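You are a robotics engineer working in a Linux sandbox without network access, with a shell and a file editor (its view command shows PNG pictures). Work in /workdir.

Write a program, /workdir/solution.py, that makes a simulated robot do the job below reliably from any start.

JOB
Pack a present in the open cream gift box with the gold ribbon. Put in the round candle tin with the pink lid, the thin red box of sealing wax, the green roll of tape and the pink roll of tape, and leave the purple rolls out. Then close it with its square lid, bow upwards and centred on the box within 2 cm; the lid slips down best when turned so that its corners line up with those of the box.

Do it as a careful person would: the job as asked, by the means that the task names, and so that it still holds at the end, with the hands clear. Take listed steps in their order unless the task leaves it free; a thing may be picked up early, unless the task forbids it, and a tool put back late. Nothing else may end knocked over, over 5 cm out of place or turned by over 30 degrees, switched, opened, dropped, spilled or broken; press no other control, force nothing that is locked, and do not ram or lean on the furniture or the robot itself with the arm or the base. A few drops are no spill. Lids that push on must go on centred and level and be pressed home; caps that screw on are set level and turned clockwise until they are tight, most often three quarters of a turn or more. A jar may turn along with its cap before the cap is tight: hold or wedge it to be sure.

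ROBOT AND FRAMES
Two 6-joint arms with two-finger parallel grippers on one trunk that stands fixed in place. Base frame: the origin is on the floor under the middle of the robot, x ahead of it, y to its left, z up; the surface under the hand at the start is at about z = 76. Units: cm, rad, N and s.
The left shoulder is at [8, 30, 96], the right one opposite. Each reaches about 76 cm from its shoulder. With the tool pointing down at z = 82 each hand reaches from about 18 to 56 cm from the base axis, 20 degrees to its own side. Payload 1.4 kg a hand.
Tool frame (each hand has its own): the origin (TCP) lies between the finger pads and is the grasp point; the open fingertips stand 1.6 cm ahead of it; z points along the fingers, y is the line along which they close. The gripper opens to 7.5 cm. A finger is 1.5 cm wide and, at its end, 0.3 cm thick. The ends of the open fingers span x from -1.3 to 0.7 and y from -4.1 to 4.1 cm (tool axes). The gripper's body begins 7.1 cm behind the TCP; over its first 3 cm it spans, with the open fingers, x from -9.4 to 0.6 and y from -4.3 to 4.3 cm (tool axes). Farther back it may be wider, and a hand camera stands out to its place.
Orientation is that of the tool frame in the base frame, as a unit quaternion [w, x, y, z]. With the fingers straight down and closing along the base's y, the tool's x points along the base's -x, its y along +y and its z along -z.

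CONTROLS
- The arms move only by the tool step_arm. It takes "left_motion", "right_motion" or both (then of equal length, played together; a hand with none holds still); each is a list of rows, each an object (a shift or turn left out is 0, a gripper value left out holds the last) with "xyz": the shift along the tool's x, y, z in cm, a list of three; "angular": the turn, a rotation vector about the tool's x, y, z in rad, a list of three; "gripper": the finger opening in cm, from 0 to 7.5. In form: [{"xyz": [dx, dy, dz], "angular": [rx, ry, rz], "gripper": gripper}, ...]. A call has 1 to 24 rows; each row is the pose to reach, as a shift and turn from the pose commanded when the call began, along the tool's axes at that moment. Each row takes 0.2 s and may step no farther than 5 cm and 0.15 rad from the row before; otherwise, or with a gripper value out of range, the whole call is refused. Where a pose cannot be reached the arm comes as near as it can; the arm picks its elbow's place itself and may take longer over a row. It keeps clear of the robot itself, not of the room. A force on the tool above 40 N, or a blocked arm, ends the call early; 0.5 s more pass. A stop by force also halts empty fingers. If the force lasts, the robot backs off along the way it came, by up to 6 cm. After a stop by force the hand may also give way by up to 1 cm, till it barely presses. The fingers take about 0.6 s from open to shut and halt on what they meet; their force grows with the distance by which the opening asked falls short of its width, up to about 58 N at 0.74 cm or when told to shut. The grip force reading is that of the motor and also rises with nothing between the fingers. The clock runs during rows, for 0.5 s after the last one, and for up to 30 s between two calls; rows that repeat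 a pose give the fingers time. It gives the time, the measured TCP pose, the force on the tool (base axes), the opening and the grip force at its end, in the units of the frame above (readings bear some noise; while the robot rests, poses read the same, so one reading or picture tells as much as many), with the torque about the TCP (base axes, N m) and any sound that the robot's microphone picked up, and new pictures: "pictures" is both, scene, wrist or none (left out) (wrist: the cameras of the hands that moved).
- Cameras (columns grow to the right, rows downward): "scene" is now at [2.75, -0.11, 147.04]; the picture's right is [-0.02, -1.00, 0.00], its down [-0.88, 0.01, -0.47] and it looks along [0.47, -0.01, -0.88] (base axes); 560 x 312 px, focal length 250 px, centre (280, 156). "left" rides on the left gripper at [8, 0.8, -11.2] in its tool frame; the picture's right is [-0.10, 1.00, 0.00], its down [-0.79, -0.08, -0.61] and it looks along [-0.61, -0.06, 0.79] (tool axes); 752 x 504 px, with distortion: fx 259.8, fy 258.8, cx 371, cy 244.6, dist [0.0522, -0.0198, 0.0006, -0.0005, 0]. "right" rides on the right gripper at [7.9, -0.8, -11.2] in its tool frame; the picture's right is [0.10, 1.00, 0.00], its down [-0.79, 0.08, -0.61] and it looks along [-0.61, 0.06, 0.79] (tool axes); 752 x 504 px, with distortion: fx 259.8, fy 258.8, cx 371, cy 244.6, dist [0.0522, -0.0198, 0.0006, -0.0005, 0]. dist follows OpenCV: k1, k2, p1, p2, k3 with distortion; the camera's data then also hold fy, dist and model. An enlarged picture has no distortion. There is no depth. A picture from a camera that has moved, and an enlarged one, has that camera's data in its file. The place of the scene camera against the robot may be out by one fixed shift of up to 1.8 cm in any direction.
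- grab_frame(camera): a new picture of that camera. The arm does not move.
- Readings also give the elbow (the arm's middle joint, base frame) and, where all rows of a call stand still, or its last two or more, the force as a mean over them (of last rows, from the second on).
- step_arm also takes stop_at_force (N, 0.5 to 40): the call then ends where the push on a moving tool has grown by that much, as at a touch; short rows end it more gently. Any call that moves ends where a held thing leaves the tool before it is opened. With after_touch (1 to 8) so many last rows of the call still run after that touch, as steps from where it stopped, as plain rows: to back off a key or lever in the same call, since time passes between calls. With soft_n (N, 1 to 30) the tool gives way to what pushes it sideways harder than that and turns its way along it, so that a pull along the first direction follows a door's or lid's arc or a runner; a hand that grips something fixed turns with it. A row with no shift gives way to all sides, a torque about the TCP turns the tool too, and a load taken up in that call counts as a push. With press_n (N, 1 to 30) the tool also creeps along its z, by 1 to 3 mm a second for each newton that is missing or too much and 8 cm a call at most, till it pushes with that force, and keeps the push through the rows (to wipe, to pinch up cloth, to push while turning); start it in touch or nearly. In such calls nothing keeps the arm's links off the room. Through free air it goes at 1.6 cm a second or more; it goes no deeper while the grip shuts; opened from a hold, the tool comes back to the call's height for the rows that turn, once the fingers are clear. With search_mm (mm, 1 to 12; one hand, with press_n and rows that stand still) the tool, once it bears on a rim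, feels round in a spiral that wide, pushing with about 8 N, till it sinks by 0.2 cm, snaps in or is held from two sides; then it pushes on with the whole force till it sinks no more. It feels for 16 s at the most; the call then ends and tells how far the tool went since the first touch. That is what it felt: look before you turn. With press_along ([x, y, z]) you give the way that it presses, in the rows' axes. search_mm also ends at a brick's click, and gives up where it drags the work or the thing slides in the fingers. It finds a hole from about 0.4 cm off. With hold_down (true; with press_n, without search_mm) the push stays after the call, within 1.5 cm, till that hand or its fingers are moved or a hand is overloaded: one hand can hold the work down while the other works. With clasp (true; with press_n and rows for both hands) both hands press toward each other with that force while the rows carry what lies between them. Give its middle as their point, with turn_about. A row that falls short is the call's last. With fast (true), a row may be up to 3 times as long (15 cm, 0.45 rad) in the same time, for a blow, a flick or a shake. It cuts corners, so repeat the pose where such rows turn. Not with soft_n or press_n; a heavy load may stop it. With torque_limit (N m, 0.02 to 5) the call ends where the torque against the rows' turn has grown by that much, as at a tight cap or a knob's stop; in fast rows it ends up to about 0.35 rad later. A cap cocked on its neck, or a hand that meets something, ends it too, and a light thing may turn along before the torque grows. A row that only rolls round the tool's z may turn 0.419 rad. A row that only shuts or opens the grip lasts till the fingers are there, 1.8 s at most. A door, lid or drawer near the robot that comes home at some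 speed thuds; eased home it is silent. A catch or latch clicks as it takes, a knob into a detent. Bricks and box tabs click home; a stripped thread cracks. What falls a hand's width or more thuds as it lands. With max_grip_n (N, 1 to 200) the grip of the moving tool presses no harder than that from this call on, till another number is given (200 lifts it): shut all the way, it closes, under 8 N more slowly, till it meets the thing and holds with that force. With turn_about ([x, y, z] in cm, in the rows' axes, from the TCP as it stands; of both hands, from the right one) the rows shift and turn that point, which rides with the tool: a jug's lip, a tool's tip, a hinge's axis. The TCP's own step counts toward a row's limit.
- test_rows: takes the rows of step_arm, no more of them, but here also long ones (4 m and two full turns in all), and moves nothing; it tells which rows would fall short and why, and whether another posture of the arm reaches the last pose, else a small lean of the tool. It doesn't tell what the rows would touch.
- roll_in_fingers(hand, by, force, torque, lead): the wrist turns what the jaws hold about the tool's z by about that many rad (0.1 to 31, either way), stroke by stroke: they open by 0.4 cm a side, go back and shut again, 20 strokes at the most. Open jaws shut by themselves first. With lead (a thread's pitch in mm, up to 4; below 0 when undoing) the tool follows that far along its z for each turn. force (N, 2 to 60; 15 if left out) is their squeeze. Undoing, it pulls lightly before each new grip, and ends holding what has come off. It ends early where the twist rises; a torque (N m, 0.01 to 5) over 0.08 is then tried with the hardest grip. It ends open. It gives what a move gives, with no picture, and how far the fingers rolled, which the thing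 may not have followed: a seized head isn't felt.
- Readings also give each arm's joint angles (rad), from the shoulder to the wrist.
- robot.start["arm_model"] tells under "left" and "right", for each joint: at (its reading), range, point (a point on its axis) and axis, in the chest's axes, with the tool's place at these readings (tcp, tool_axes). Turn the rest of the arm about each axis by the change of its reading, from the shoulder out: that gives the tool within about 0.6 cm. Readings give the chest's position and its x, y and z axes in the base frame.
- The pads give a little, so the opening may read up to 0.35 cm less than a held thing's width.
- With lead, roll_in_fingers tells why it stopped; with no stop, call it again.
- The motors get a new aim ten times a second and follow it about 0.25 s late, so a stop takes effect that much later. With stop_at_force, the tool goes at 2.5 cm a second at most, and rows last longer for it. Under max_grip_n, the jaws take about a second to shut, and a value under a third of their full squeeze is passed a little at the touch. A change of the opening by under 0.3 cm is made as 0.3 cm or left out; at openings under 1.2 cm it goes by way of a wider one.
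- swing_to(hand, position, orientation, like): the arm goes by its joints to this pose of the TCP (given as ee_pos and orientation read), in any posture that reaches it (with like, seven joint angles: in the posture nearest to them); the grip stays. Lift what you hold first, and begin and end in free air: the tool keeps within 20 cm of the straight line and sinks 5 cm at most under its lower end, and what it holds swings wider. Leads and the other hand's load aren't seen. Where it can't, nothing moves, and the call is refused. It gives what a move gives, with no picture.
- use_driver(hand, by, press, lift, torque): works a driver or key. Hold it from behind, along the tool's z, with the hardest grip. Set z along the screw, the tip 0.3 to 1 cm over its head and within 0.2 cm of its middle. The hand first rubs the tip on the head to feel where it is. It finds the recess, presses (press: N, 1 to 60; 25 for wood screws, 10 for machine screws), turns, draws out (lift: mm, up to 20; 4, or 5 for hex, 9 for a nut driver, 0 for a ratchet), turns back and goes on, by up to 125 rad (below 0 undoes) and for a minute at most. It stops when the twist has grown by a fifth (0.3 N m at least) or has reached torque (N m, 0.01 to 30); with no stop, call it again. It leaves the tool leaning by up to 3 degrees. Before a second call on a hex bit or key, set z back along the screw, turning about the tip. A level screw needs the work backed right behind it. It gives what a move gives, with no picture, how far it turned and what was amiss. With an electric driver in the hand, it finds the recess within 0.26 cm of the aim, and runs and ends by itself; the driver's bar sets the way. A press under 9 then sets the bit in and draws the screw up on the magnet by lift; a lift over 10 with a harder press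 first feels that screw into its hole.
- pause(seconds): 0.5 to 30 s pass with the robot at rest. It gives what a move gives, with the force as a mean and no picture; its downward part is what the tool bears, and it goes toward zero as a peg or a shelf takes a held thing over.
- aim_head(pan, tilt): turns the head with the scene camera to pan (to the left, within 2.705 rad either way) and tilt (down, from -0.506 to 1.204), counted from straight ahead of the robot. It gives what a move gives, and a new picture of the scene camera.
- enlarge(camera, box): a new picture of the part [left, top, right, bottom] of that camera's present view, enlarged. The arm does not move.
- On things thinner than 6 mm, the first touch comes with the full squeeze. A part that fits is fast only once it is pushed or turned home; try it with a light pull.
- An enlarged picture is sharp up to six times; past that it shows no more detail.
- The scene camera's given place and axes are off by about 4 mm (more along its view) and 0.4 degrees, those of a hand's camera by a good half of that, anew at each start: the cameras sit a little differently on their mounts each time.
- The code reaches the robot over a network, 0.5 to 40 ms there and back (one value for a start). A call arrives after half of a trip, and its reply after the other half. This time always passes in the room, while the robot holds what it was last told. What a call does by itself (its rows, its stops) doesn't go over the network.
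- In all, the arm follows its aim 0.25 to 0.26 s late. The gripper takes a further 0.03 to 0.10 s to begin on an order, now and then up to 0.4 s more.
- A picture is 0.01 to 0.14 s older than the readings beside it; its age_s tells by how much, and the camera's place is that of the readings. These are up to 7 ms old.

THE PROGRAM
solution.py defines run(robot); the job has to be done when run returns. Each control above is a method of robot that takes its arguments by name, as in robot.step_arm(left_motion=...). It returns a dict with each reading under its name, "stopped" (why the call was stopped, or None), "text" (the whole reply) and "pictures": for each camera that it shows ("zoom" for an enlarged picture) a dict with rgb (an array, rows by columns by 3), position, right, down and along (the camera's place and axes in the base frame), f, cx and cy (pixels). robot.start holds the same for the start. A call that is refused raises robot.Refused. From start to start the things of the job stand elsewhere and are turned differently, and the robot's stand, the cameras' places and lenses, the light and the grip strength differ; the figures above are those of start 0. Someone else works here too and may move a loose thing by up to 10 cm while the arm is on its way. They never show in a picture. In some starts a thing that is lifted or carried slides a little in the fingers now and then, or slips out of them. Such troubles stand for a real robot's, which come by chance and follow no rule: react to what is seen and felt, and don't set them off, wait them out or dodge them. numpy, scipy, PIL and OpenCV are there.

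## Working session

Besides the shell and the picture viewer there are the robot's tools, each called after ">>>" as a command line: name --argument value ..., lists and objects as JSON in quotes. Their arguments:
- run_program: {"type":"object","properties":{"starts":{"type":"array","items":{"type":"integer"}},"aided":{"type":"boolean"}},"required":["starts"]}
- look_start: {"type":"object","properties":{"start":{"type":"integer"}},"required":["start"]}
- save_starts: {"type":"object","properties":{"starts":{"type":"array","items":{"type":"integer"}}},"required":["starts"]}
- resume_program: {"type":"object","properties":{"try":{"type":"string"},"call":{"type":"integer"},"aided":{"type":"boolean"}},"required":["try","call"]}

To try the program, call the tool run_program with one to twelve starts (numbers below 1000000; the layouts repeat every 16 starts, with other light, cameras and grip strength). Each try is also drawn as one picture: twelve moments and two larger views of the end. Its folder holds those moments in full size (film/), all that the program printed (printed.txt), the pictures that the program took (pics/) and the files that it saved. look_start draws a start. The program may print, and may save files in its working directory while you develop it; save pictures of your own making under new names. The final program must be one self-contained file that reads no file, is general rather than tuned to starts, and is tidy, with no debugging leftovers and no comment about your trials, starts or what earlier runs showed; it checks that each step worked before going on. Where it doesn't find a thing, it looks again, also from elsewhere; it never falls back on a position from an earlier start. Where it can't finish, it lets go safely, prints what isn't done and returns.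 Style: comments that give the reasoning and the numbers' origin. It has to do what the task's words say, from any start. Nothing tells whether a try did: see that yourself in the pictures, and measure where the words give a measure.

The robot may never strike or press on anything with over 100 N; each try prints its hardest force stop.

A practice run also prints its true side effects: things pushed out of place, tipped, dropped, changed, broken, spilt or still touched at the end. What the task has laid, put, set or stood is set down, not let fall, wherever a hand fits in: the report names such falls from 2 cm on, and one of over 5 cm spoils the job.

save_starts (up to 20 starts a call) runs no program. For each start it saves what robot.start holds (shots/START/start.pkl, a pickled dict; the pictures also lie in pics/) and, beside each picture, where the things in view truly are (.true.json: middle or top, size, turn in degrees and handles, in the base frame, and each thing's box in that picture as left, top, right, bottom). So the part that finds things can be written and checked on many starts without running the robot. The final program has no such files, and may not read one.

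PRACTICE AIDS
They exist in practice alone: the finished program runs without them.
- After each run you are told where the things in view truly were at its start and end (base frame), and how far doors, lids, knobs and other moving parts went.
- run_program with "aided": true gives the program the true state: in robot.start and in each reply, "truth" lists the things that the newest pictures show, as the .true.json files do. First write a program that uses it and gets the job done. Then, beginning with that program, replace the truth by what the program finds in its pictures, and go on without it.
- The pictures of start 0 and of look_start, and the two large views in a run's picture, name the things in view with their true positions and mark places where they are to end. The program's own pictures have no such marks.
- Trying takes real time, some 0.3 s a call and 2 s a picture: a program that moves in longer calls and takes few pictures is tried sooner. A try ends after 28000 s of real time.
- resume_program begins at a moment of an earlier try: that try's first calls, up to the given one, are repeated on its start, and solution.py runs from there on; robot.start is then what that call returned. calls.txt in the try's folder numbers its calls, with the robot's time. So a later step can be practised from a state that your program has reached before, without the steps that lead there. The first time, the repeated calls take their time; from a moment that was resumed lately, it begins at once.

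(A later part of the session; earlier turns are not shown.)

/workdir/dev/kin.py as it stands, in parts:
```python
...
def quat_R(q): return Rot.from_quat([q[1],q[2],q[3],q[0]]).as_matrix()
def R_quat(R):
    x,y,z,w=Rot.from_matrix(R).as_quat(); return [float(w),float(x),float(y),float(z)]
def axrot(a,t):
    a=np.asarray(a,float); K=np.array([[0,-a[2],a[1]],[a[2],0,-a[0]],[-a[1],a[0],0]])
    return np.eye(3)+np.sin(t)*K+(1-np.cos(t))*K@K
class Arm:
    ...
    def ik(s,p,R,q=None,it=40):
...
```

>>> run_program --starts '[0]' --aided true

```text
start 0: the program crashed; ended at 0 s after 6 calls; force stops 0; side effects: none; picture: runs/003_start0/film.png
truly, at the start (base frame, cm): rose candle tin middle [55.0, 18.0, 76.8], turned -90.0 degrees; gift box middle [48.4, 0.8, 80.8], turned -90.0 degrees; sealing wax box middle [38.1, 16.7, 78.3], turned 61.0 degrees; washi tape roll middle [34.9, 1.8, 76.7], turned 8.0 degrees; washi tape roll middle [35.5, -7.0, 76.7], turned -22.0 degrees; box lid middle [42.1, -20.1, 78.6], turned -159.0 degrees; polishing block middle [50.0, 40.0, 78.6], turned -90.0 degrees; rose tin lid middle [55.0, 18.0, 77.4], turned -90.0 degrees; eraser middle [58.5, 32.5, 76.6], turned -20.0 degrees; sticker pack middle [59.6, -20.5, 81.7], turned -90.0 degrees; card drawer middle [48.0, 28.3, 65.9], slid to 0.0 (shut 0.0, open 30.0); polish tin lid middle [50.0, 49.5, 78.3], turned -90.0 degrees; tape drawer middle [48.0, -26.0, 65.9], slid to 0.0 (shut 0.0, open 30.0); beeswax polish tin middle [50.0, 49.5, 77.3], turned -90.0 degrees; sticker pack middle [62.4, -20.0, 81.9], turned -90.0 degrees; kraft card middle [60.0, -42.0, 76.0], turned -93.0 degrees
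truly, at the end (base frame, cm): rose candle tin middle [55.0, 18.0, 76.8], turned -90.0 degrees; gift box middle [48.4, 0.8, 80.8], turned -90.0 degrees; sealing wax box middle [38.1, 16.7, 78.3], turned 61.0 degrees; washi tape roll middle [34.9, 1.8, 76.7], turned 8.0 degrees; washi tape roll middle [35.5, -7.0, 76.7], turned -22.0 degrees; box lid middle [42.1, -20.1, 78.6], turned -159.0 degrees; polishing block middle [50.0, 40.0, 78.6], turned -90.0 degrees; rose tin lid middle [55.0, 18.0, 77.4], turned -90.0 degrees; eraser middle [58.5, 32.5, 76.6], turned -20.0 degrees; sticker pack middle [59.6, -20.5, 81.7], turned -90.0 degrees; card drawer middle [48.0, 28.3, 65.9], slid to 0.0 (shut 0.0, open 30.0); polish tin lid middle [50.0, 49.5, 78.3], turned -90.0 degrees; tape drawer middle [48.0, -26.0, 65.9], slid to 0.0 (shut 0.0, open 30.0); beeswax polish tin middle [50.0, 49.5, 77.3], turned -90.0 degrees; sticker pack middle [62.4, -20.0, 81.9], turned -90.0 degrees; kraft card middle [60.0, -42.0, 76.0], turned -93.0 degrees
truly, parts that move: card drawer slides from 0 (shut) to 300 (open) mm: 0 at the start, 0 to 0 on the way, 0 at the end; tape drawer slides from 0 (shut) to 300 (open) mm: 0 at the start, 0 to 0 on the way, 0 at the end
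22,  0.0135, -0.4707]), 'along': array([ 0.4706, -0.0072, -0.8823]), 'f': 1415.4, 'cx': -66.0, 'cy': 209.9, 'age_s': 0.018, 'rgb': (312, 560, 3)}
5.67 times; it has an f, cx and cy of its own
dict_keys(['stopped', 'text', '5.67 times; it has an f, cx and cy of its own', 'truth', 'pictures']) {'position': array([ 2.7500e+00, -1.1000e-01,  1.4704e+02]), 'right': array([-0.0153, -0.9999,  0.    ]), 'down': array([-0.8822,  0.0135, -0.4707]), 'along': array([ 0.4706, -0.0072, -0.8823]), 'f': 1415.4, 'cx': 314.0, 'cy': 323.3, 'age_s': 0.038, 'rgb': (312, 560, 3)}
5.67 times; it has an f, cx and cy of its own
dict_keys(['stopped', 'text', '5.67 times; it has an f, cx and cy of its own', 'truth', 'pictures']) {'position': array([ 2.7500e+00, -1.1000e-01,  1.4704e+02]), 'right': array([-0.0153, -0.9999,  0.    ]), 'down': array([-0.8822,  0.0135, -0.4707]), 'along': array([ 0.4706, -0.0072, -0.8823]), 'f': 1415.4, 'cx': 592.0, 'cy': 368.7, 'age_s': 0.035, 'rgb': (312, 560, 3)}
5.67 times; it has an f, cx and cy of its own
dict_keys(['stopped', 'text', '4.33 times; it has an f, cx and cy of its own', 'truth', 'pictures']) {'position': array([ 2.7500e+00, -1.1000e-01,  1.4704e+02]), 'right': array([-0.0153, -0.9999,  0.    ]), 'down': array([-0.8822,  0.0135, -0.4707]), 'along': array([ 0.4706, -0.0072, -0.8823]), 'f': 1081.2, 'cx': 375.3, 'cy': 117.0, 'age_s': 0.045, 'rgb': (312, 560, 3)}
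4.33 times; it has an f, cx and cy of its own
dict_keys(['stopped', 'text', '1.86 times; it has an f, cx and cy of its own', 'truth', 'pictures']) {'position': array([ 2.7500e+00, -1.1000e-01,  1.4704e+02]), 'right': array([-0.0153, -0.9999,  0.    ]), 'down': array([-0.8822,  0.0135, -0.4707]), 'along': array([ 0.4706, -0.0072, -0.8823]), 'f': 463.4, 'cx': 285.6, 'cy': 182.0, 'age_s': 0.041, 'rgb': (312, 560, 3)}
1.86 times; it has an f, cx and cy of its own
Traceback (most recent call last):
  File "solution.py", line 26, in run
    r=robot.swing_to(hand='right',position=[30,-8,105],orientation=R_quat(Rz(90)@Rd)); print(r['text'])
Refused: it found no way there; nothing moved
```

```bash
cd /workdir; ls runs/003_start0 runs/003_start0/pics; head -c 1500 runs/003_start0/printed.txt; cat > dev/mont.py <<'E'
import sys
from PIL import Image
def mont(files,out,cols=3,size=None):
    ims=[Image.open(f).convert('RGB') if isinstance(f,str) else Image.fromarray(f) for f in files]
    if size: ims=[i.resize((size,int(i.height*size/i.width))) for i in ims]
    w=max(i.width for i in ims);h=max(i.height for i in ims)
    cols=min(cols,len(ims))
    M=Image.new('RGB',(w*cols,h*((len(ims)+cols-1)//cols)))
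    for k,i in enumerate(ims): M.paste(i,((k%cols)*w,(k//cols)*h))
    M.save(out)
if __name__=='__main__':
    mont(sys.argv[3:],sys.argv[1],int(sys.argv[2]))
E
python3 dev/mont.py pics/a.png 3 runs/003_start0/pics/*zoom*.png
```

```text
runs/003_start0:
calls.txt
film
film.png
pics
printed.txt
solution.py

runs/003_start0/pics:
000_left.json
000_left.png
000_right.json
000_right.png
000_scene.json
000_scene.png
001_zoom.json
001_zoom.png
002_zoom.json
002_zoom.png
003_zoom.json
003_zoom.png
004_zoom.json
004_zoom.png
005_zoom.json
005_zoom.png
dict_keys(['stopped', 'text', 'time', 'left_ee_pos', 'left_orientation', 'left_contact_force', 'left_ft_torque', 'left_opening', 'left_finger_force', 'left_joint angles', 'left_elbow', 'right_ee_pos', 'right_orientation', 'right_contact_force', 'right_ft_torque', 'right_opening', 'right_finger_force', 'right_joint angles', 'right_elbow', 'chest position', 'chest axes', 'head pan, tilt', 'truth', 'pictures', 'arm_model'])
[{'name': 'rose candle tin', 'centre': [55.0, 18.0, 76.8], 'size': [6.3, 6.3, 1.7], 'yaw': -90.0, 'tilt': 0, 'foot_top_z': [76.0, 77.7]}, {'name': 'gift box', 'centre': [48.4, 0.8, 80.8], 'size': [13.1, 13.1, 9.7], 'yaw': -90.0, 'tilt': 0, 'foot_top_z': [76.0, 85.7]}, {'name': 'sealing wax box', 'centre': [38.1, 16.7, 78.3], 'size': [1.4, 10.8, 4.6], 'yaw': 61.0, 'tilt': 0, 'foot_top_z': [76.0, 80.6]}, {'name': 'washi tape roll', 'centre': [34.9, 1.8, 76.7], 'size': [4.4, 4.2, 1.5], 'yaw': 8.0, 'tilt': 0, 'foot_top_z': [76.0, 77.5]}, {'name': 'washi tape roll', 'centre': [35.5, -7.0, 76.7], 'size': [4.4, 4.2, 1.5], 'yaw': -22.0, 'tilt': 0, 'foot_top_z': [76.0, 77.5]}, {'name': 'box lid', 'centre': [42.1, -20.1, 78.6], 'size': [13.9, 13.9, 5.2], 'yaw': -159.0, 'tilt': 0, 'foot_top_z': [76.0, 81.2]}, {'name': 'polishing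 block', 'centre': [50.0, 40.0, 78.6], 'size': [5.0, 5.0, 5.2], 'yaw': -90.0, 'tilt': 0, 'foot_top_z': [76.0, 81.2]}, {'name': 'rose tin lid', 'centre': [55.0, 18.0, 77.4], 'size': [6.7, 6.7, 0.8], 'yaw': -90.0, 'tilt': 0, 'foot_top_z': [77.0, 77
```

View /workdir/pics/a.png

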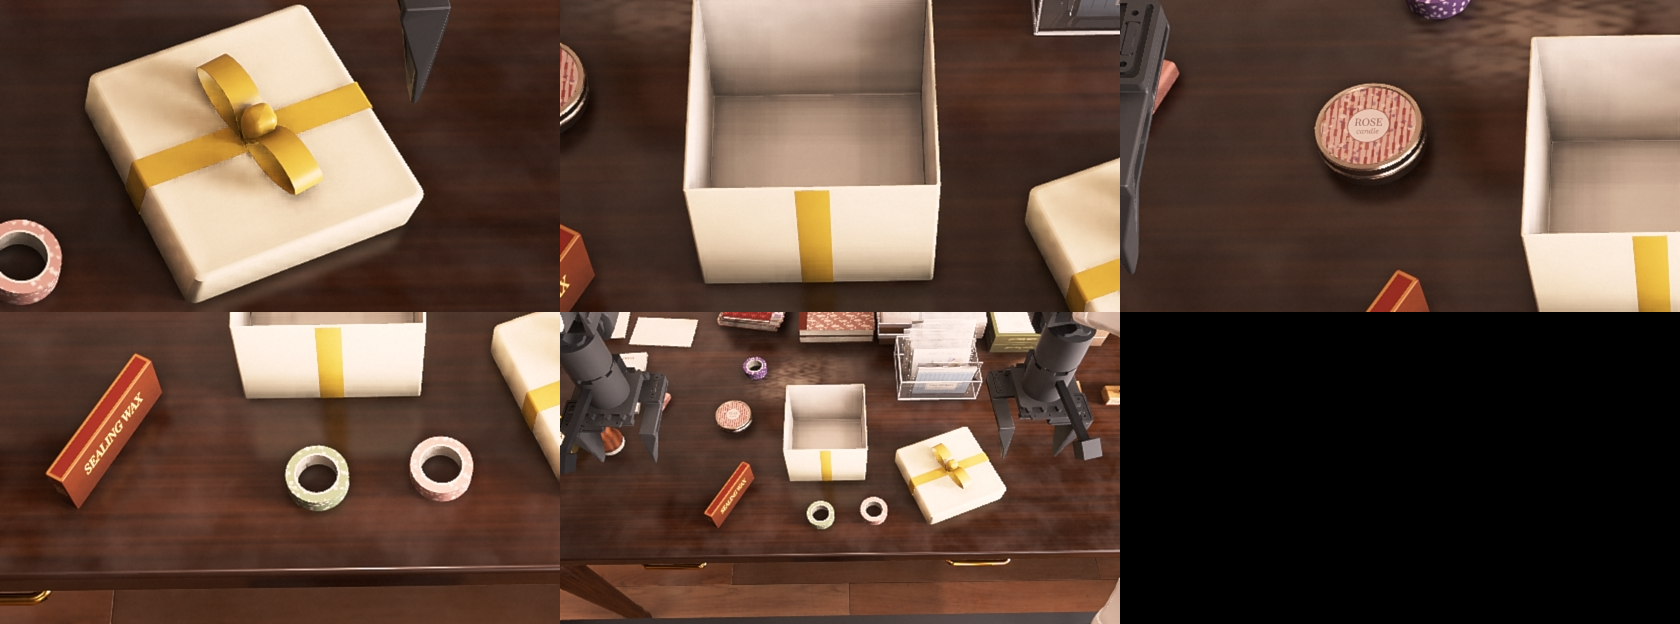

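```bash
cd /workdir; cat > dev/reach.py <<'E'
import pickle,sys; sys.path.insert(0,'dev')
from kin import *
st=pickle.load(open('shots/0/start.pkl','rb'))
A=Arm(st,'left')
Rd=np.diag([-1.,1,-1])
def Rz(a): return axrot([0,0,1],np.radians(a))
def Ry(a): return axrot([0,1,0],np.radians(a))
# along own x direction: radial reach from yaw axis
for roll in (0,60,90,112):
  for tilt in (0,10,20,30,40):
    row=[]
    for z in (78,82,88,92,96,100,105):
        ok=[]
        q=A.q0
        for r in np.arange(14,75,1.0):
            R=Ry(-tilt)@Rz(roll)@Rd
            qq,e=A.ik(np.array([6+r,30,z]),R,q)
            if e<0.05: ok.append(r); q=qq
        row.append(f'{z}:{min(ok):.0f}-{max(ok):.0f}' if ok else f'{z}:none')
    print(roll,tilt,row)
E
python3 dev/reach.py
```

```text
0 0 ['78:14-48', '82:14-48', '88:14-46', '92:14-44', '96:14-40', '100:14-35', '105:none']
0 10 ['78:14-53', '82:14-52', '88:14-50', '92:14-49', '96:14-46', '100:14-43', '105:15-36']
0 20 ['78:14-57', '82:14-56', '88:14-55', '92:14-53', '96:14-51', '100:14-49', '105:14-44']
0 30 ['78:18-61', '82:14-61', '88:14-59', '92:14-58', '96:14-56', '100:14-54', '105:14-50']
0 40 ['78:22-65', '82:19-65', '88:14-64', '92:14-62', '96:14-61', '100:14-59', '105:14-55']
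60 0 ['78:14-51', '82:14-50', '88:14-48', '92:14-46', '96:14-42', '100:14-37', '105:none']
60 10 ['78:14-55', '82:14-54', '88:14-53', '92:14-51', '96:14-49', '100:14-45', '105:16-38']
60 20 ['78:14-59', '82:14-58', '88:14-57', '92:14-55', '96:14-54', '100:14-51', '105:14-47']
60 30 ['78:19-63', '82:14-63', '88:14-61', '92:14-60', '96:14-58', '100:14-56', '105:14-53']
60 40 ['78:24-67', '82:22-66', '88:14-65', '92:14-64', '96:14-63', '100:14-61', '105:14-58']
90 0 ['78:14-53', '82:14-52', '88:14-50', '92:14-48', '96:14-44', '100:14-39', '105:none']
90 10 ['78:14-57', '82:14-56', '88:14-55', '92:14-53', '96:14-51', '100:14-48', '105:17-41']
90 20 ['78:17-61', '82:14-61', '88:14-59', '92:14-58', '96:14-56', '100:14-54', '105:14-50']
90 30 ['78:22-65', '82:18-65', '88:14-63', '92:14-62', '96:14-61', '100:14-59', '105:14-56']
90 40 ['78:26-68', '82:24-68', '88:14-67', '92:14-66', '96:14-65', '100:14-63', '105:14-61']
112 0 ['78:14-54', '82:14-54', '88:14-52', '92:14-49', '96:14-46', '100:15-41', '105:none']
112 10 ['78:14-59', '82:14-58', '88:14-56', '92:14-55', '96:14-53', '100:14-50', '105:18-43']
112 20 ['78:19-63', '82:14-62', '88:14-61', '92:14-60', '96:14-58', '100:14-56', '105:14-52']
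112 30 ['78:23-66', '82:21-66', '88:14-65', '92:14-64', '96:14-62', '100:14-61', '105:14-58']
112 40 ['78:27-70', '82:26-70', '88:14-69', '92:14-68', '96:14-67', '100:14-65', '105:14-63']
```

```bash
cd /workdir; cat > dev/head.py <<'E'
import numpy as np, pickle
E
cat dev/kin.py > solution.py; cat >> solution.py <<'E'
import pickle
def proj(c,P):
    d=np.asarray(P,float)-c['position']
    return np.array([c['cx']+c['f']*(d@c['right'])/(d@c['along']), c['cy']+c['f']*(d@c['down'])/(d@c['along'])])
LOG=[]
def run(robot):
    s=robot.start
    r=robot.aim_head(pan=-0.1,tilt=0.85); c=r['pictures']['scene']
    def zoom(P,w,r0):
        u,v=proj(c,P)
        r=robot.enlarge(camera='scene',box=[int(u-w),int(v-w*.56),int(u+w),int(v+w*.56)])
        LOG.append((r0,r['pictures']['zoom']))
    A=Arm(s,'right')
    cam=c['position']
    p=np.array([42,2,108.])
    v=p-cam; v/=np.linalg.norm(v)
    z=np.array([0,1,0.]); z-=v*(z@v); z/=np.linalg.norm(z)
    for name,g in (('y+',7.5),('x-',7.5),('x-',0),('x-',3.0),('y-',7.5),('x+',7.5)):
        if name[0]=='y':
            y=v*(1 if name[1]=='+' else -1); x=np.cross(y,z)
        else:
            x=v*(1 if name[1]=='+' else -1); y=np.cross(z,x)
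        R=np.c_[x,y,z]
        print(name,A.ik(p,R,it=200))
        try:
            r=robot.swing_to(hand='right',position=p.tolist(),orientation=R_quat(R))
        except robot.Refused as e:
            print('refused',e); continue
        r=robot.step_arm(right_motion=[{'gripper':g}]*3)
        print(r['text'])
        zoom(p-5*z,90,r)
    pickle.dump(LOG,open('log.pkl','wb'))
E
```

```text
(no output)
```

>>> run_program --starts '[0]'

```text
start 0: the program ran to its end; ended at 6 s after 11 calls; force stops 0; side effects: none; picture: runs/004_start0/film.png
truly, at the start (base frame, cm): rose candle tin middle [55.0, 18.0, 76.8], turned -90.0 degrees; gift box middle [48.4, 0.8, 80.8], turned -90.0 degrees; sealing wax box middle [38.1, 16.7, 78.3], turned 61.0 degrees; washi tape roll middle [34.9, 1.8, 76.7], turned 8.0 degrees; washi tape roll middle [35.5, -7.0, 76.7], turned -22.0 degrees; box lid middle [42.1, -20.1, 78.6], turned -159.0 degrees; polishing block middle [50.0, 40.0, 78.6], turned -90.0 degrees; rose tin lid middle [55.0, 18.0, 77.4], turned -90.0 degrees; eraser middle [58.5, 32.5, 76.6], turned -20.0 degrees; sticker pack middle [59.6, -20.5, 81.7], turned -90.0 degrees; card drawer middle [48.0, 28.3, 65.9], slid to 0.0 (shut 0.0, open 30.0); polish tin lid middle [50.0, 49.5, 78.3], turned -90.0 degrees; tape drawer middle [48.0, -26.0, 65.9], slid to 0.0 (shut 0.0, open 30.0); beeswax polish tin middle [50.0, 49.5, 77.3], turned -90.0 degrees; sticker pack middle [62.4, -20.0, 81.9], turned -90.0 degrees; kraft card middle [60.0, -42.0, 76.0], turned -93.0 degrees
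truly, at the end (base frame, cm): rose candle tin middle [55.0, 18.0, 76.8], turned -90.0 degrees; gift box middle [48.4, 0.8, 80.8], turned -90.0 degrees; sealing wax box middle [38.1, 16.7, 78.3], turned 61.0 degrees; washi tape roll middle [34.9, 1.8, 76.7], turned 8.0 degrees; washi tape roll middle [35.5, -7.0, 76.7], turned -22.0 degrees; box lid middle [42.1, -20.1, 78.6], turned -159.0 degrees; polishing block middle [50.0, 40.0, 78.6], turned -90.0 degrees; rose tin lid middle [55.0, 18.0, 77.4], turned -90.0 degrees; eraser middle [58.5, 32.5, 76.6], turned -20.0 degrees; card drawer middle [48.0, 28.3, 65.9], slid to 0.0 (shut 0.0, open 30.0); polish tin lid middle [50.0, 49.5, 78.3], turned -90.0 degrees; beeswax polish tin middle [50.0, 49.5, 77.3], turned -90.0 degrees; tester pad middle [63.8, 42.0, 76.3], turned -86.0 degrees; washi tape roll middle [67.0, 15.0, 76.7], turned -90.0 degrees; duster middle [53.5, 62.5, 80.6], turned 0.0 degrees; sticker pack middle [59.6, -20.5, 81.7], turned -90.0 degrees
truly, parts that move: card drawer slides from 0 (shut) to 300 (open) mm: 0 at the start, 0 to 0 on the way, 0 at the end; tape drawer slides from 0 (shut) to 300 (open) mm: 0 at the start, 0 to 0 on the way, 0 at the end
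,  0.3392703 ,
        2.05949   ]), np.float64(9.017119097124766))
refused it found no way there; nothing moved
x- (array([ 0.37313336,  0.54141695,  1.92855646, -1.00640533,  0.3392703 ,
        2.05949   ]), np.float64(9.017119097124766))
refused it found no way there; nothing moved
x- (array([ 0.37313336,  0.54141695,  1.92855646, -1.00640533,  0.3392703 ,
        2.05949   ]), np.float64(9.017119097124766))
refused it found no way there; nothing moved
y- (array([ 0.36866416,  0.41067726,  1.83957135, -0.79786485,  0.33547309,
        0.93976601]), np.float64(0.006304732623102354))
time: 3.8
left_ee_pos: [39.74, 30.01, 88.52]
left_orientation: [0.001, 0.004, 1.0, 0.002]
left_contact_force: [0.2, -0.3, -0.1]
left_mean force: [0.19, -0.22, -0.1]
left_ft_torque: [0.04, -0.02, 0.01]
left_opening: 7.5
left_finger_force: 0.1
left_joint angles: [0.003, 0.466, 0.0, 1.627, 1.047, 1.574, -0.005]
left_elbow: [19.91, 30.01, 119.58]
right_ee_pos: [42.32, 2.11, 107.83]
right_orientation: [0.252, -0.261, 0.643, 0.674]
right_contact_force: [3.8, 2.2, 0.5]
right_mean force: [3.72, 1.38, -0.07]
right_ft_torque: [-0.02, -0.02, -0.06]
right_opening: 7.5
right_finger_force: 0.2
right_joint angles: [0.368, 0.419, 0.0, 1.831, -0.789, 0.342, 0.929]
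right_elbow: [17.89, -25.4, 120.1]
right joints allow a turn about the tool's z of: [1.047, -2.967]
chest position: [-0.01, -0.01, 95.98]
chest axes: [[1.0, 0.0, 0.0], [0.0, 1.0, 0.0], [0.0, 0.0, 1.0]]
head pan, tilt: [-0.099, 0.85]
x+ (array([ 0.42373466,  0.20337335,  2.10294524, -0.83713774,  0.39025285,
       -0.64890112]), np.float64(0.0002647259908209011))
time: 6.2
left_ee_pos: [39.74, 30.0, 88.52]
left_orientation: [0.001, 0.004, 1.0, 0.002]
left_contact_force: [0.9, -0.3, -0.4]
left_mean force: [-0.13, 0.14, -0.1]
left_ft_torque: [-0.02, 0.01, -0.01]
left_opening: 7.5
left_finger_force: 0.1
left_joint angles: [0.003, 0.466, 0.0, 1.627, 1.047, 1.574, -0.005]
left_elbow: [19.91, 30.01, 119.58]
right_ee_pos: [42.23, 1.98, 107.56]
right_orientation: [0.651, -0.639, 0.272, 0.305]
right_contact_force: [4.0, 1.2, 0.1]
right_mean force: [4.19, 1.16, -0.28]
right_ft_torque: [-0.01, 0.08, 0.05]
right_opening: 7.5
right_finger_force: 0.0
right_joint angles: [0.421, 0.218, 0.0, 2.1, -0.84, 0.386, -0.644]
right_elbow: [13.01, -26.9, 121.8]
right joints allow a turn about the tool's z of: [2.618, -1.396]
chest position: [-0.01, -0.01, 95.98]
chest axes: [[1.0, 0.0, 0.0], [0.0, 1.0, 0.0], [0.0, 0.0, 1.0]]
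head pan, tilt: [-0.099, 0.85]
```

```bash
cd /workdir; ls runs/004_start0; cat > dev/g1.py <<'E'
import pickle,sys,cv2; sys.path.insert(0,'dev')
from kin import *
from mont import mont
L=pickle.load(open('runs/004_start0/log.pkl','rb'))
def proj(c,P):
    d=np.asarray(P,float)-c['position']
    return np.array([c['cx']+c['f']*(d@c['right'])/(d@c['along']), c['cy']+c['f']*(d@c['down'])/(d@c['along'])])
ims=[]
for r,c in L:
    im=cv2.resize(c['rgb'],None,fx=2,fy=2,interpolation=cv2.INTER_CUBIC)
    im=(255*(im/255.)**0.6).astype(np.uint8)
    p=np.array(r['right_ee_pos']);R=quat_R(r['right_orientation'])
    for a in range(-12,13,2):
        for z in range(-16,3,2):
            P=[a,0,z] if len(ims)==0 else [0,a,z]
            u=proj(c,p+R@P)*2
            cv2.circle(im,tuple(int(x) for x in u),3 if a==0 or z==0 else 2,(255,0,0) if a==0 or z==0 else (0,255,0),-1)
    ims.append(im)
mont(ims,'pics/a.png',1)
E
python3 dev/g1.py
```

```text
calls.txt
film
film.png
log.pkl
pics
printed.txt
solution.py
```

View /workdir/pics/a.png

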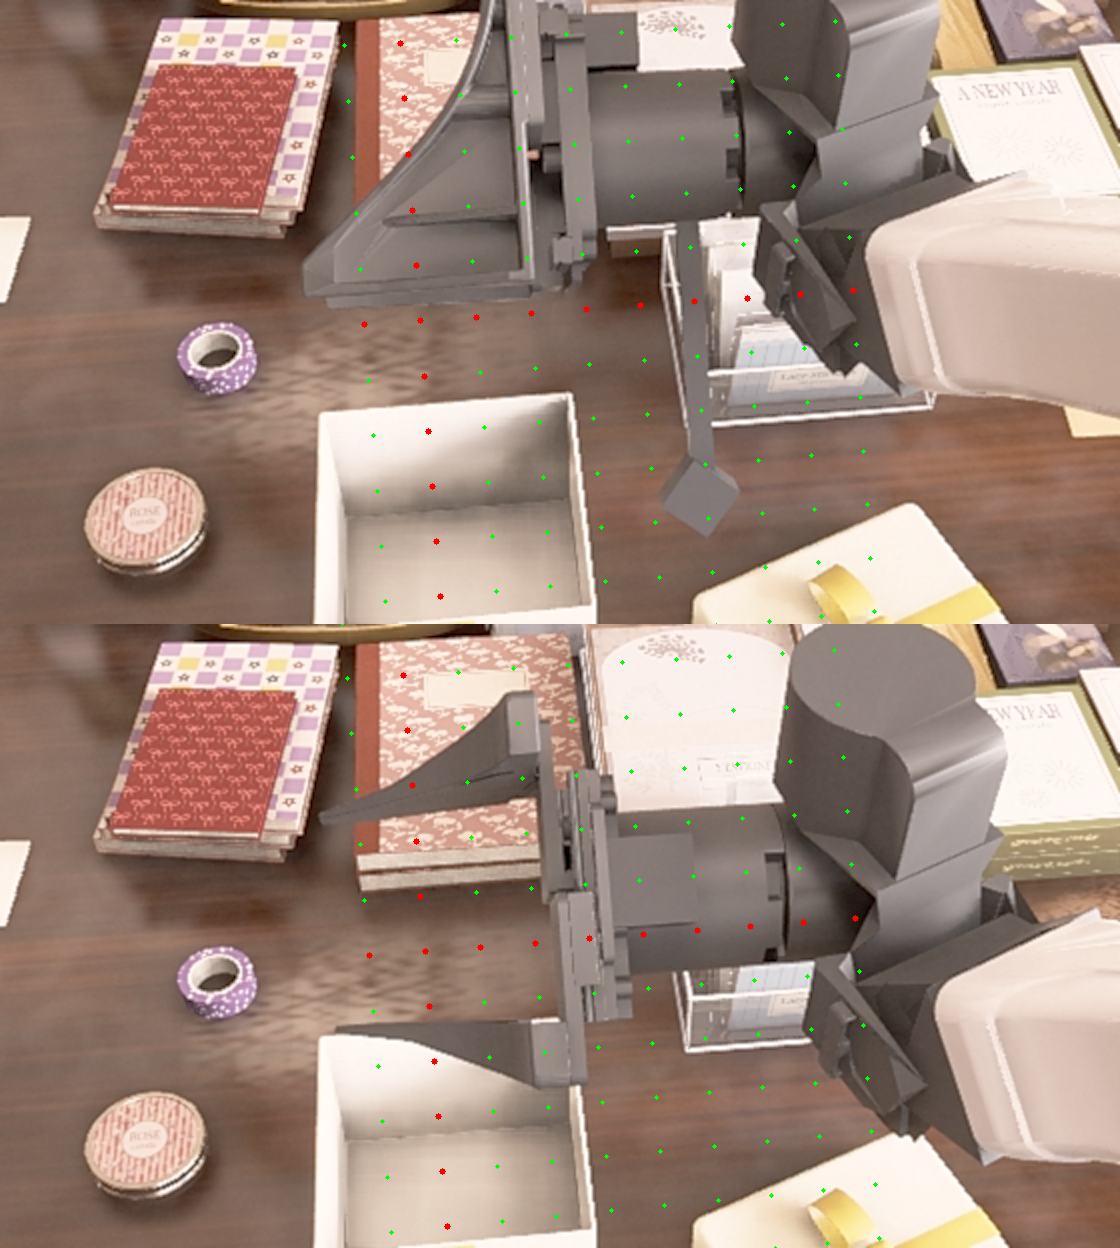

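```bash
cd /workdir; cat > dev/xlib.py <<'E'
import pickle
DOWN=np.diag([-1.,1,-1])
def Rz(a): return axrot([0,0,1],np.radians(a))
def Ry(a): return axrot([0,1,0],np.radians(a))
def Rx(a): return axrot([1,0,0],np.radians(a))
def proj(c,P):
    d=np.asarray(P,float)-c['position']
    return np.array([c['cx']+c['f']*(d@c['right'])/(d@c['along']), c['cy']+c['f']*(d@c['down'])/(d@c['along'])])
def slim(r):
    return {k:v for k,v in r.items() if k!='text'}
class H:
    def __init__(s,robot,side):
        s.r=robot;s.side=side;s.A=Arm(robot.start,side);s.last=robot.start
        s.p,s.R=s.read()
    def read(s): return np.array(s.last[s.side+'_ee_pos']),quat_R(s.last[s.side+'_orientation'])
    def q(s): return np.array(s.last[s.side+'_joint angles'])[s.A.idx]
    def swing(s,p,R):
        s.last=s.r.swing_to(hand=s.side,position=[float(x) for x in p],orientation=R_quat(R)); s.p=np.array(p,float);s.R=R; return s.last
    def go(s,p,R=None,g=None,step=3.0,hold=0,**kw):
        R=s.R if R is None else R
        d=s.R.T@(np.asarray(p,float)-s.p); w=Rot.from_matrix(s.R.T@R).as_rotvec()
        n=int(max(1,np.ceil(np.linalg.norm(d)/step),np.ceil(np.linalg.norm(w)/0.13)))
        if n+hold>24:
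            s.go(s.p+(np.asarray(p)-s.p)/2,s.R@Rot.from_rotvec(w/2).as_matrix(),g,step); return s.go(p,R,g,step,hold,**kw)
        rows=[{'xyz':(d*k/n).tolist(),'angular':(w*k/n).tolist()} for k in range(1,n+1)]
        rows+=[dict(rows[-1]) for _ in range(hold)]
        if g is not None:
            for r in rows: r['gripper']=g
        s.last=s.r.step_arm(**{s.side+'_motion':rows},**kw); s.p=np.array(p,float);s.R=R
        return s.last
    def err(s):
        p,R=s.read(); return np.round(p-s.p,2),np.round(np.degrees(Rot.from_matrix(R@s.R.T).as_rotvec()),2)
def truth(r,name):
    return [t for t in r['truth'] if t['name']==name]
E
cat > dev/mk.sh <<'E'
#!/bin/bash
cat /workdir/dev/kin.py /workdir/dev/xlib.py "$@" > /workdir/solution.py
E
chmod +x dev/mk.sh
cat > dev/e1.py <<'E'
def run(robot):
    s=robot.start; LOG=[]
    rng=np.random.default_rng(1)
    L,Rr=H(robot,'left'),H(robot,'right')
    box=np.array(truth(s,'gift box')[0]['centre'])
    park={'left':([30,42,96],Rz(15)@Ry(-10)@DOWN),'right':([30,-42,96],Rz(-15)@Ry(-10)@DOWN)}
    for h in (L,Rr): h.swing(*park[h.side])
    r=robot.aim_head(pan=0.,tilt=1.0); c=r['pictures']['scene']; LOG.append(('scene',slim(r)))
    for P,w in ((box*[1,0,1]-[4,0,0],140),(box,56)):
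        u,v=proj(c,P); r=robot.enlarge(camera='scene',box=[int(u-w),int(v-w*.56),int(u+w),int(v+w*.56)]); LOG.append(('zoom',slim(r)))
    for h in (L,Rr):
        n=0
        while n<12:
            p=box+[rng.uniform(-22,-2),rng.uniform(-14,14),0]; p[2]=rng.uniform(92,98)
            az=np.degrees(np.arctan2(p[1]-h.A.pt[0][1],p[0]-6))
            R=Rz(az)@Ry(-rng.uniform(0,40))@Rx(rng.uniform(-15,15))@Rz(rng.uniform(-70,70))@DOWN
            q,e=h.A.ik(p,R,h.q())
            if e>0.05 or q[2]<0.5 and False: continue
            if np.min(np.minimum(q-h.A.rng[:,0],h.A.rng[:,1]-q))<0.15: continue
            cam=p+R@[8,0,-11.2]; d=box-cam; d/=np.linalg.norm(d)
            dl=R.T@d
            if dl@[-0.3,0,0.95]<0.85: continue
            n+=1
            r=h.go(p,R,pictures='wrist',hold=1)
            print(h.side,np.round(p,1),h.err(),np.round(h.q()-q,3),r[h.side+'_contact_force'],r['stopped'])
            LOG.append((h.side,slim(r),p,R))
        p0=h.p.copy()
        for ax in range(3):
            for d in (0.1,0.2,0.3,0.5,0.8,1.2,1.0,0.8,0.6,0.4,0.2,0):
                p=p0.copy();p[ax]+=d; r=h.go(p); print(ax,d,np.round(h.read()[0]-p0,2),r[h.side+'_contact_force'])
        h.go(*park[h.side])
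    pickle.dump(LOG,open('log.pkl','wb'))
E
dev/mk.sh dev/e1.py
```

```text
(no output)
```

>>> run_program --starts '[0,17]' --aided true

```text
start 0: the program ran to its end; ended at 115 s after 103 calls; force stops 0; side effects: none; picture: runs/005_start0/film.png
truly, at the start (base frame, cm): rose candle tin middle [55.0, 18.0, 76.8], turned -90.0 degrees; gift box middle [48.4, 0.8, 80.8], turned -90.0 degrees; sealing wax box middle [38.1, 16.7, 78.3], turned 61.0 degrees; washi tape roll middle [34.9, 1.8, 76.7], turned 8.0 degrees; washi tape roll middle [35.5, -7.0, 76.7], turned -22.0 degrees; box lid middle [42.1, -20.1, 78.6], turned -159.0 degrees; polishing block middle [50.0, 40.0, 78.6], turned -90.0 degrees; rose tin lid middle [55.0, 18.0, 77.4], turned -90.0 degrees; eraser middle [58.5, 32.5, 76.6], turned -20.0 degrees; sticker pack middle [59.6, -20.5, 81.7], turned -90.0 degrees; card drawer middle [48.0, 28.3, 65.9], slid to 0.0 (shut 0.0, open 30.0); polish tin lid middle [50.0, 49.5, 78.3], turned -90.0 degrees; tape drawer middle [48.0, -26.0, 65.9], slid to 0.0 (shut 0.0, open 30.0); beeswax polish tin middle [50.0, 49.5, 77.3], turned -90.0 degrees; sticker pack middle [62.4, -20.0, 81.9], turned -90.0 degrees; kraft card middle [60.0, -42.0, 76.0], turned -93.0 degrees
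truly, at the end (base frame, cm): rose candle tin middle [55.0, 18.0, 76.8], turned -90.0 degrees; gift box middle [48.4, 0.8, 80.8], turned -90.0 degrees; sealing wax box middle [38.1, 16.7, 78.3], turned 61.0 degrees; washi tape roll middle [34.9, 1.8, 76.7], turned 8.0 degrees; washi tape roll middle [35.5, -7.0, 76.7], turned -22.0 degrees; box lid middle [42.1, -20.1, 78.6], turned -159.0 degrees; polishing block middle [50.0, 40.0, 78.6], turned -90.0 degrees; polish tin lid middle [50.0, 49.5, 78.3], turned -90.0 degrees; beeswax polish tin middle [50.0, 49.5, 77.3], turned -90.0 degrees; duster middle [53.5, 62.5, 80.6], turned 0.0 degrees; eraser middle [58.5, 32.5, 76.6], turned -20.0 degrees; kraft card middle [60.0, -42.0, 76.0], turned -93.0 degrees; wooden rubber stamp middle [59.0, -55.0, 79.9], turned -90.0 degrees; card drawer middle [48.0, 28.3, 65.9], slid to 0.0 (shut 0.0, open 30.0); tape drawer middle [48.0, -26.0, 65.9], slid to 0.0 (shut 0.0, open 30.0); sticker pack middle [59.6, -20.5, 81.7], turned -90.0 degrees
truly, parts that move: card drawer slides from 0 (shut) to 300 (open) mm: 0 at the start, 0 to 0 on the way, 0 at the end; tape drawer slides from 0 (shut) to 300 (open) mm: 0 at the start, 0 to 0 on the way, 0 at the end
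  0.011 -0.002 -0.    -0.     0.006] [2.0, 3.0, 0.7] None
right [38.9  6.2 95.1] (array([0.01, 0.01, 0.35]), array([ 0.43, -0.65,  0.53])) [ 0.001 -0.02   0.024 -0.019  0.002 -0.011] [-6.1, -6.8, -3.2] None
right [34.   0.9 92.1] (array([-0.03,  0.  , -0.37]), array([-0.79,  0.13,  0.48])) [ 0.004  0.012 -0.005  0.007  0.006 -0.006] [6.4, 5.8, -0.1] None
right [41.4 -0.8 93.3] (array([-0.05, -0.16, -0.43]), array([-0.64,  0.8 ,  0.21])) [-0.004  0.01  -0.003  0.008 -0.006 -0.005] [2.3, 1.9, -0.4] None
right [46.4 -5.9 97.1] (array([-0.11,  0.01,  0.27]), array([ 0.16, -0.27, -0.05])) [ 0.001 -0.01   0.01  -0.003  0.001  0.002] [-6.8, -3.5, -3.3] None
right [29.  -7.  95.4] (array([ 0.22, -0.1 , -0.21]), array([-0.2 ,  0.3 , -0.07])) [-0.006  0.01  -0.001 -0.001 -0.003 -0.007] [3.5, 2.5, 0.4] None
right [27.1 -8.  96. ] (array([-0.07,  0.06, -0.17]), array([-0.47,  0.66, -0.31])) [-0.001  0.013 -0.008  0.009 -0.004  0.008] [2.3, 1.8, 0.8] None
0 0.1 [ 0.04  0.03 -0.18] [0.7, 1.0, -0.6]
0 0.2 [ 0.11  0.08 -0.18] [0.7, 2.2, 1.1]
0 0.3 [ 0.18  0.03 -0.15] [0.9, 1.4, 0.4]
0 0.5 [ 0.25  0.06 -0.16] [-0.5, 1.1, 1.1]
0 0.8 [ 0.57 -0.16 -0.14] [-2.0, 0.4, 0.3]
0 1.2 [ 0.98 -0.31 -0.11] [-2.5, -2.4, -1.1]
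0 1.0 [ 0.94 -0.27 -0.1 ] [-1.3, -1.7, -1.1]
0 0.8 [ 0.82 -0.19 -0.11] [-0.4, 0.1, -0.6]
0 0.6 [ 0.77 -0.14 -0.11] [-0.6, -1.5, -1.4]
0 0.4 [ 0.59 -0.01 -0.11] [0.5, 0.7, -0.2]
0 0.2 [ 0.45  0.08 -0.07] [2.8, 2.0, 0.6]
0 0 [ 0.21  0.21 -0.01] [3.1, 3.5, 1.1]
1 0.1 [ 0.16  0.25 -0.03] [1.3, 2.1, 1.3]
1 0.2 [ 0.11  0.33 -0.01] [1.5, -0.2, 0.6]
1 0.3 [ 0.08  0.36 -0.02] [1.1, -0.8, -0.4]
1 0.5 [ 0.08  0.36 -0.03] [0.6, -3.0, -1.1]
1 0.8 [ 0.    0.65 -0.08] [-0.9, -3.4, -1.4]
1 1.2 [ 0.02  1.13 -0.12] [0.3, -2.8, -0.9]
1 1.0 [ 0.03  1.12 -0.11] [0.4, -0.5, -0.4]
1 0.8 [ 0.05  1.09 -0.08] [1.8, 1.9, 0.0]
1 0.6 [ 0.08  0.93 -0.08] [1.4, 3.8, 0.5]
1 0.4 [ 0.    0.66 -0.15] [0.0, 4.1, 0.1]
1 0.2 [ 0.01  0.54 -0.13] [1.4, 5.7, 1.2]
1 0 [ 0.04  0.33 -0.03] [1.9, 4.6, 1.5]
2 0.1 [ 0.04  0.34 -0.03] [0.6, 2.8, 1.1]
2 0.2 [ 0.02  0.3  -0.04] [1.5, 2.8, -0.4]
2 0.3 [0.01 0.21 0.01] [-2.2, -1.8, -2.1]
2 0.5 [-0.09  0.07  0.01] [-0.1, 0.3, -2.3]
2 0.8 [-0.11  0.03  0.23] [0.3, -0.1, -3.0]
2 1.2 [-0.09  0.07  0.66] [-1.6, -0.1, -3.0]
2 1.0 [-0.1   0.09  0.65] [-0.2, 1.4, -1.6]
2 0.8 [-0.1   0.1   0.65] [0.2, 1.2, 1.3]
2 0.6 [-0.02  0.1   0.59] [0.8, 2.9, 1.0]
2 0.4 [-0.03  0.11  0.43] [1.6, 3.8, 3.4]
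2 0.2 [-0.04  0.08  0.21] [0.3, 3.5, 0.8]
2 0 [-0.04  0.05  0.03] [1.0, 2.2, 1.2]

start 17: the program ran to its end; ended at 125 s after 103 calls; force stops 0; side effects: none; picture: runs/005_start17/film.png
truly, at the start (base frame, cm): rose candle tin middle [60.0, 13.0, 76.8], turned -90.0 degrees; gift box middle [58.4, -4.6, 80.8], turned 59.0 degrees; sealing wax box middle [41.6, 1.6, 78.3], turned 151.0 degrees; washi tape roll middle [35.0, -8.2, 76.7], turned 160.0 degrees; washi tape roll middle [38.4, -18.8, 76.7], turned 74.0 degrees; box lid middle [52.5, -39.3, 78.6], turned -92.0 degrees; polishing block middle [55.0, 35.0, 78.6], turned -90.0 degrees; polish tin lid middle [55.0, 44.5, 78.3], turned -90.0 degrees; beeswax polish tin middle [55.0, 44.5, 77.3], turned -90.0 degrees; tape drawer middle [53.0, -31.0, 65.9], slid to 0.0 (shut 0.0, open 30.0); sticker pack middle [64.6, -25.5, 81.7], turned -90.0 degrees; eraser middle [63.5, 27.5, 76.6], turned -20.0 degrees; card drawer middle [53.0, 23.3, 65.9], slid to 0.0 (shut 0.0, open 30.0); sticker pack middle [67.4, -25.0, 81.9], turned -90.0 degrees; rose tin lid middle [60.0, 13.0, 77.4], turned -90.0 degrees; sticker pack middle [68.8, -24.5, 82.1], turned -90.0 degrees
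truly, at the end (base frame, cm): rose candle tin middle [60.0, 13.0, 76.8], turned -90.0 degrees; gift box middle [58.4, -4.6, 80.8], turned 59.0 degrees; sealing wax box middle [41.6, 1.6, 78.3], turned 151.0 degrees; washi tape roll middle [35.0, -8.2, 76.7], turned 160.0 degrees; washi tape roll middle [38.4, -18.8, 76.7], turned 74.0 degrees; box lid middle [52.5, -39.3, 78.6], turned -92.0 degrees; polish tin lid middle [55.0, 44.5, 78.3], turned -90.0 degrees; beeswax polish tin middle [55.0, 44.5, 77.3], turned -90.0 degrees; polishing block middle [55.0, 35.0, 78.6], turned -90.0 degrees; duster middle [58.5, 57.5, 80.6], turned 0.0 degrees; tape drawer middle [53.0, -31.0, 65.9], slid to 0.0 (shut 0.0, open 30.0); kraft card middle [65.0, -47.0, 76.0], turned -93.0 degrees; sticker pack middle [64.6, -25.5, 81.7], turned -90.0 degrees; eraser middle [63.5, 27.5, 76.6], turned -20.0 degrees; card drawer middle [53.0, 23.3, 65.9], slid to 0.0 (shut 0.0, open 30.0); wooden rubber stamp middle [64.0, -60.0, 79.9], turned -90.0 degrees
truly, parts that move: tape drawer slides from 0 (shut) to 300 (open) mm: 0 at the start, 0 to 0 on the way, 0 at the end; card drawer slides from 0 (shut) to 300 (open) mm: 0 at the start, 0 to 0 on the way, 0 at the end
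004 -0.007  0.01   0.001] [3.5, 1.2, 0.6] None
right [45.   0.6 92.9] (array([-0.02,  0.06,  0.47]), array([ 0.82, -0.37, -0.23])) [-0.001 -0.016  0.012 -0.008 -0.006  0.005] [-5.4, -5.4, -1.5] None
right [40.7 -7.  94.8] (array([ 0.06,  0.1 , -0.28]), array([-1.09,  0.33,  0.17])) [ 0.006  0.016 -0.015  0.014  0.013 -0.005] [4.0, 2.5, 0.8] None
right [ 52.9 -16.9  92.6] (array([-0.05,  0.03,  0.29]), array([-0.12, -0.44, -0.09])) [ 0.003 -0.011  0.007 -0.006  0.007  0.003] [-9.0, -1.3, -2.1] None
right [39.  -7.8 94. ] (array([ 0.06,  0.04, -0.18]), array([-0.03,  0.41,  0.1 ])) [-0.002  0.009 -0.005  0.003 -0.004 -0.002] [4.1, 1.5, 0.6] None
right [49.  -1.3 92.2] (array([ 0.  , -0.28,  0.21]), array([ 0.1 , -0.52, -0.42])) [-0.001 -0.012  0.018 -0.013  0.005  0.002] [-4.5, -3.5, -1.1] None
right [49.3  7.9 94.1] (array([ 0.11, -0.13,  0.35]), array([ 0.4 , -0.14,  0.32])) [-0.005 -0.006  0.001 -0.001 -0.01  -0.006] [-7.7, -7.5, -3.4] None
0 0.1 [ 0.23 -0.03  0.58] [-7.3, -8.3, -3.5]
0 0.2 [ 0.24 -0.02  0.6 ] [-5.0, -3.8, -1.6]
0 0.3 [ 0.38 -0.01  0.52] [-10.1, -9.3, -3.6]
0 0.5 [0.48 0.1  0.56] [-6.4, -6.5, -2.4]
0 0.8 [0.83 0.07 0.49] [-0.8, -0.5, -0.7]
0 1.2 [ 0.97  0.19 -0.01] [-2.0, -0.6, -1.0]
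0 1.0 [ 0.81  0.06 -0.85] [7.1, 7.0, 1.2]
0 0.8 [ 0.7  -0.06 -0.91] [10.4, 10.7, 3.2]
0 0.6 [ 0.48 -0.07 -0.82] [8.0, 6.5, 2.4]
0 0.4 [ 0.31 -0.07 -0.99] [9.1, 8.6, 1.8]
0 0.2 [ 0.16 -0.1  -0.94] [8.6, 7.8, 2.1]
0 0 [ 0.03 -0.19 -0.95] [8.0, 6.3, 1.5]
1 0.1 [-0.03 -0.14 -0.97] [3.9, 2.0, -0.1]
1 0.2 [ 0.1   0.04 -0.39] [-7.4, -7.7, -3.8]
1 0.3 [0.09 0.22 0.15] [-6.0, -5.7, -3.2]
1 0.5 [0.14 0.49 0.58] [-6.3, -7.2, -2.0]
1 0.8 [0.14 0.76 0.35] [-2.3, -4.1, -1.5]
1 1.2 [0.03 1.02 0.23] [-8.6, -9.8, -4.2]
1 1.0 [0.09 1.07 0.06] [8.4, 7.4, 2.8]
1 0.8 [-0.17  0.73 -1.16] [7.7, 6.6, 1.0]
1 0.6 [-0.04  0.59 -0.92] [10.8, 10.5, 1.9]
1 0.4 [-0.16  0.46 -0.97] [7.3, 6.9, 2.8]
1 0.2 [-0.21  0.37 -0.86] [7.4, 8.0, 2.2]
1 0 [-0.22  0.18 -0.89] [6.4, 7.3, 2.1]
2 0.1 [-0.22  0.17 -0.9 ] [6.2, 5.9, 1.3]
2 0.2 [-0.23  0.15 -0.9 ] [-1.7, -0.9, -2.3]
2 0.3 [-0.15  0.22 -0.48] [-2.4, -2.9, -2.7]
2 0.5 [-0.13  0.26  0.23] [-8.3, -7.1, -4.0]
2 0.8 [-0.02  0.29  1.24] [-8.1, -7.1, -3.5]
2 1.2 [-0.08  0.23  1.66] [-6.3, -4.5, -1.4]
2 1.0 [-0.07  0.25  1.63] [-3.2, -3.2, -0.4]
2 0.8 [-0.19  0.14  0.63] [3.7, 3.2, 1.5]
2 0.6 [-0.25  0.11 -0.18] [6.6, 5.7, 1.3]
2 0.4 [-0.24  0.09 -0.58] [6.1, 7.8, 2.0]
2 0.2 [-0.15  0.2  -0.55] [5.5, 6.3, 1.3]
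2 0 [-0.17  0.15 -0.93] [10.7, 11.3, 2.9]
```

```bash
cd /workdir; cat > dev/vis.py <<'E'
import numpy as np, cv2, pickle
from kin import *
from mont import mont
def cam_R(c): 
    return Rot.from_matrix(np.c_[c['right'],c['down'],c['along']]).as_matrix()
def project(c,P,R=None,t=None):
    R=cam_R(c) if R is None else R; t=c['position'] if t is None else t
    d=(np.asarray(P,float)-t)@R
    x=d[...,0]/d[...,2];y=d[...,1]/d[...,2]
    if 'dist' in c:
        k1,k2,p1,p2,k3=c['dist']; r2=np.minimum(x*x+y*y,3.2); s=1+k1*r2+k2*r2*r2
        x,y=x*s+2*p1*x*y+p2*(r2+2*x*x),y*s+p1*(r2+2*y*y)+2*p2*x*y
    return np.stack([c['cx']+c['f']*x,c['cy']+c.get('fy',c['f'])*y],-1)
def cuboid(cx,cy,yaw,a,b,z0,z1):
    R=axrot([0,0,1],yaw)
    C=np.array([[a,b,0],[-a,b,0],[-a,-b,0],[a,-b,0]])/2@R.T+[cx,cy,0]
    E=[]
    for i in range(4):
        j=(i+1)%4
        E+=[(C[i]+[0,0,z1],C[j]+[0,0,z1]),(C[i]+[0,0,z0],C[j]+[0,0,z0]),(C[i]+[0,0,z0],C[i]+[0,0,z1])]
    return E
def draw(im,c,E,col=(0,255,0),R=None,t=None):
    for a,b in E:
        u=project(c,np.linspace(a,b,12),R,t)
        cv2.polylines(im,[np.round(u*16).astype(np.int32)],False,col,1,cv2.LINE_AA,4)
E
cat > dev/v1.py <<'E'
import sys; sys.path.insert(0,'dev')
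from vis import *
L=pickle.load(open('runs/005_start0/log.pkl','rb'))
ims=[]
for e in L[3:6]+L[15:18]:
    c=e[1]['pictures'][e[0]]; im=c['rgb'].copy()
    draw(im,c,cuboid(48.4,0.8,0,13.1,13.1,76,85.7))
    draw(im,c,cuboid(42.1,-20.1,np.radians(-159),13.9,13.9,76,78.5))
    ims.append(im)
mont(ims,'pics/a.png',3,600)
E
python3 dev/v1.py
```

```text
/workdir/dev/vis.py:25: RuntimeWarning: invalid value encountered in cast
  cv2.polylines(im,[np.round(u*16).astype(np.int32)],False,col,1,cv2.LINE_AA,4)
```

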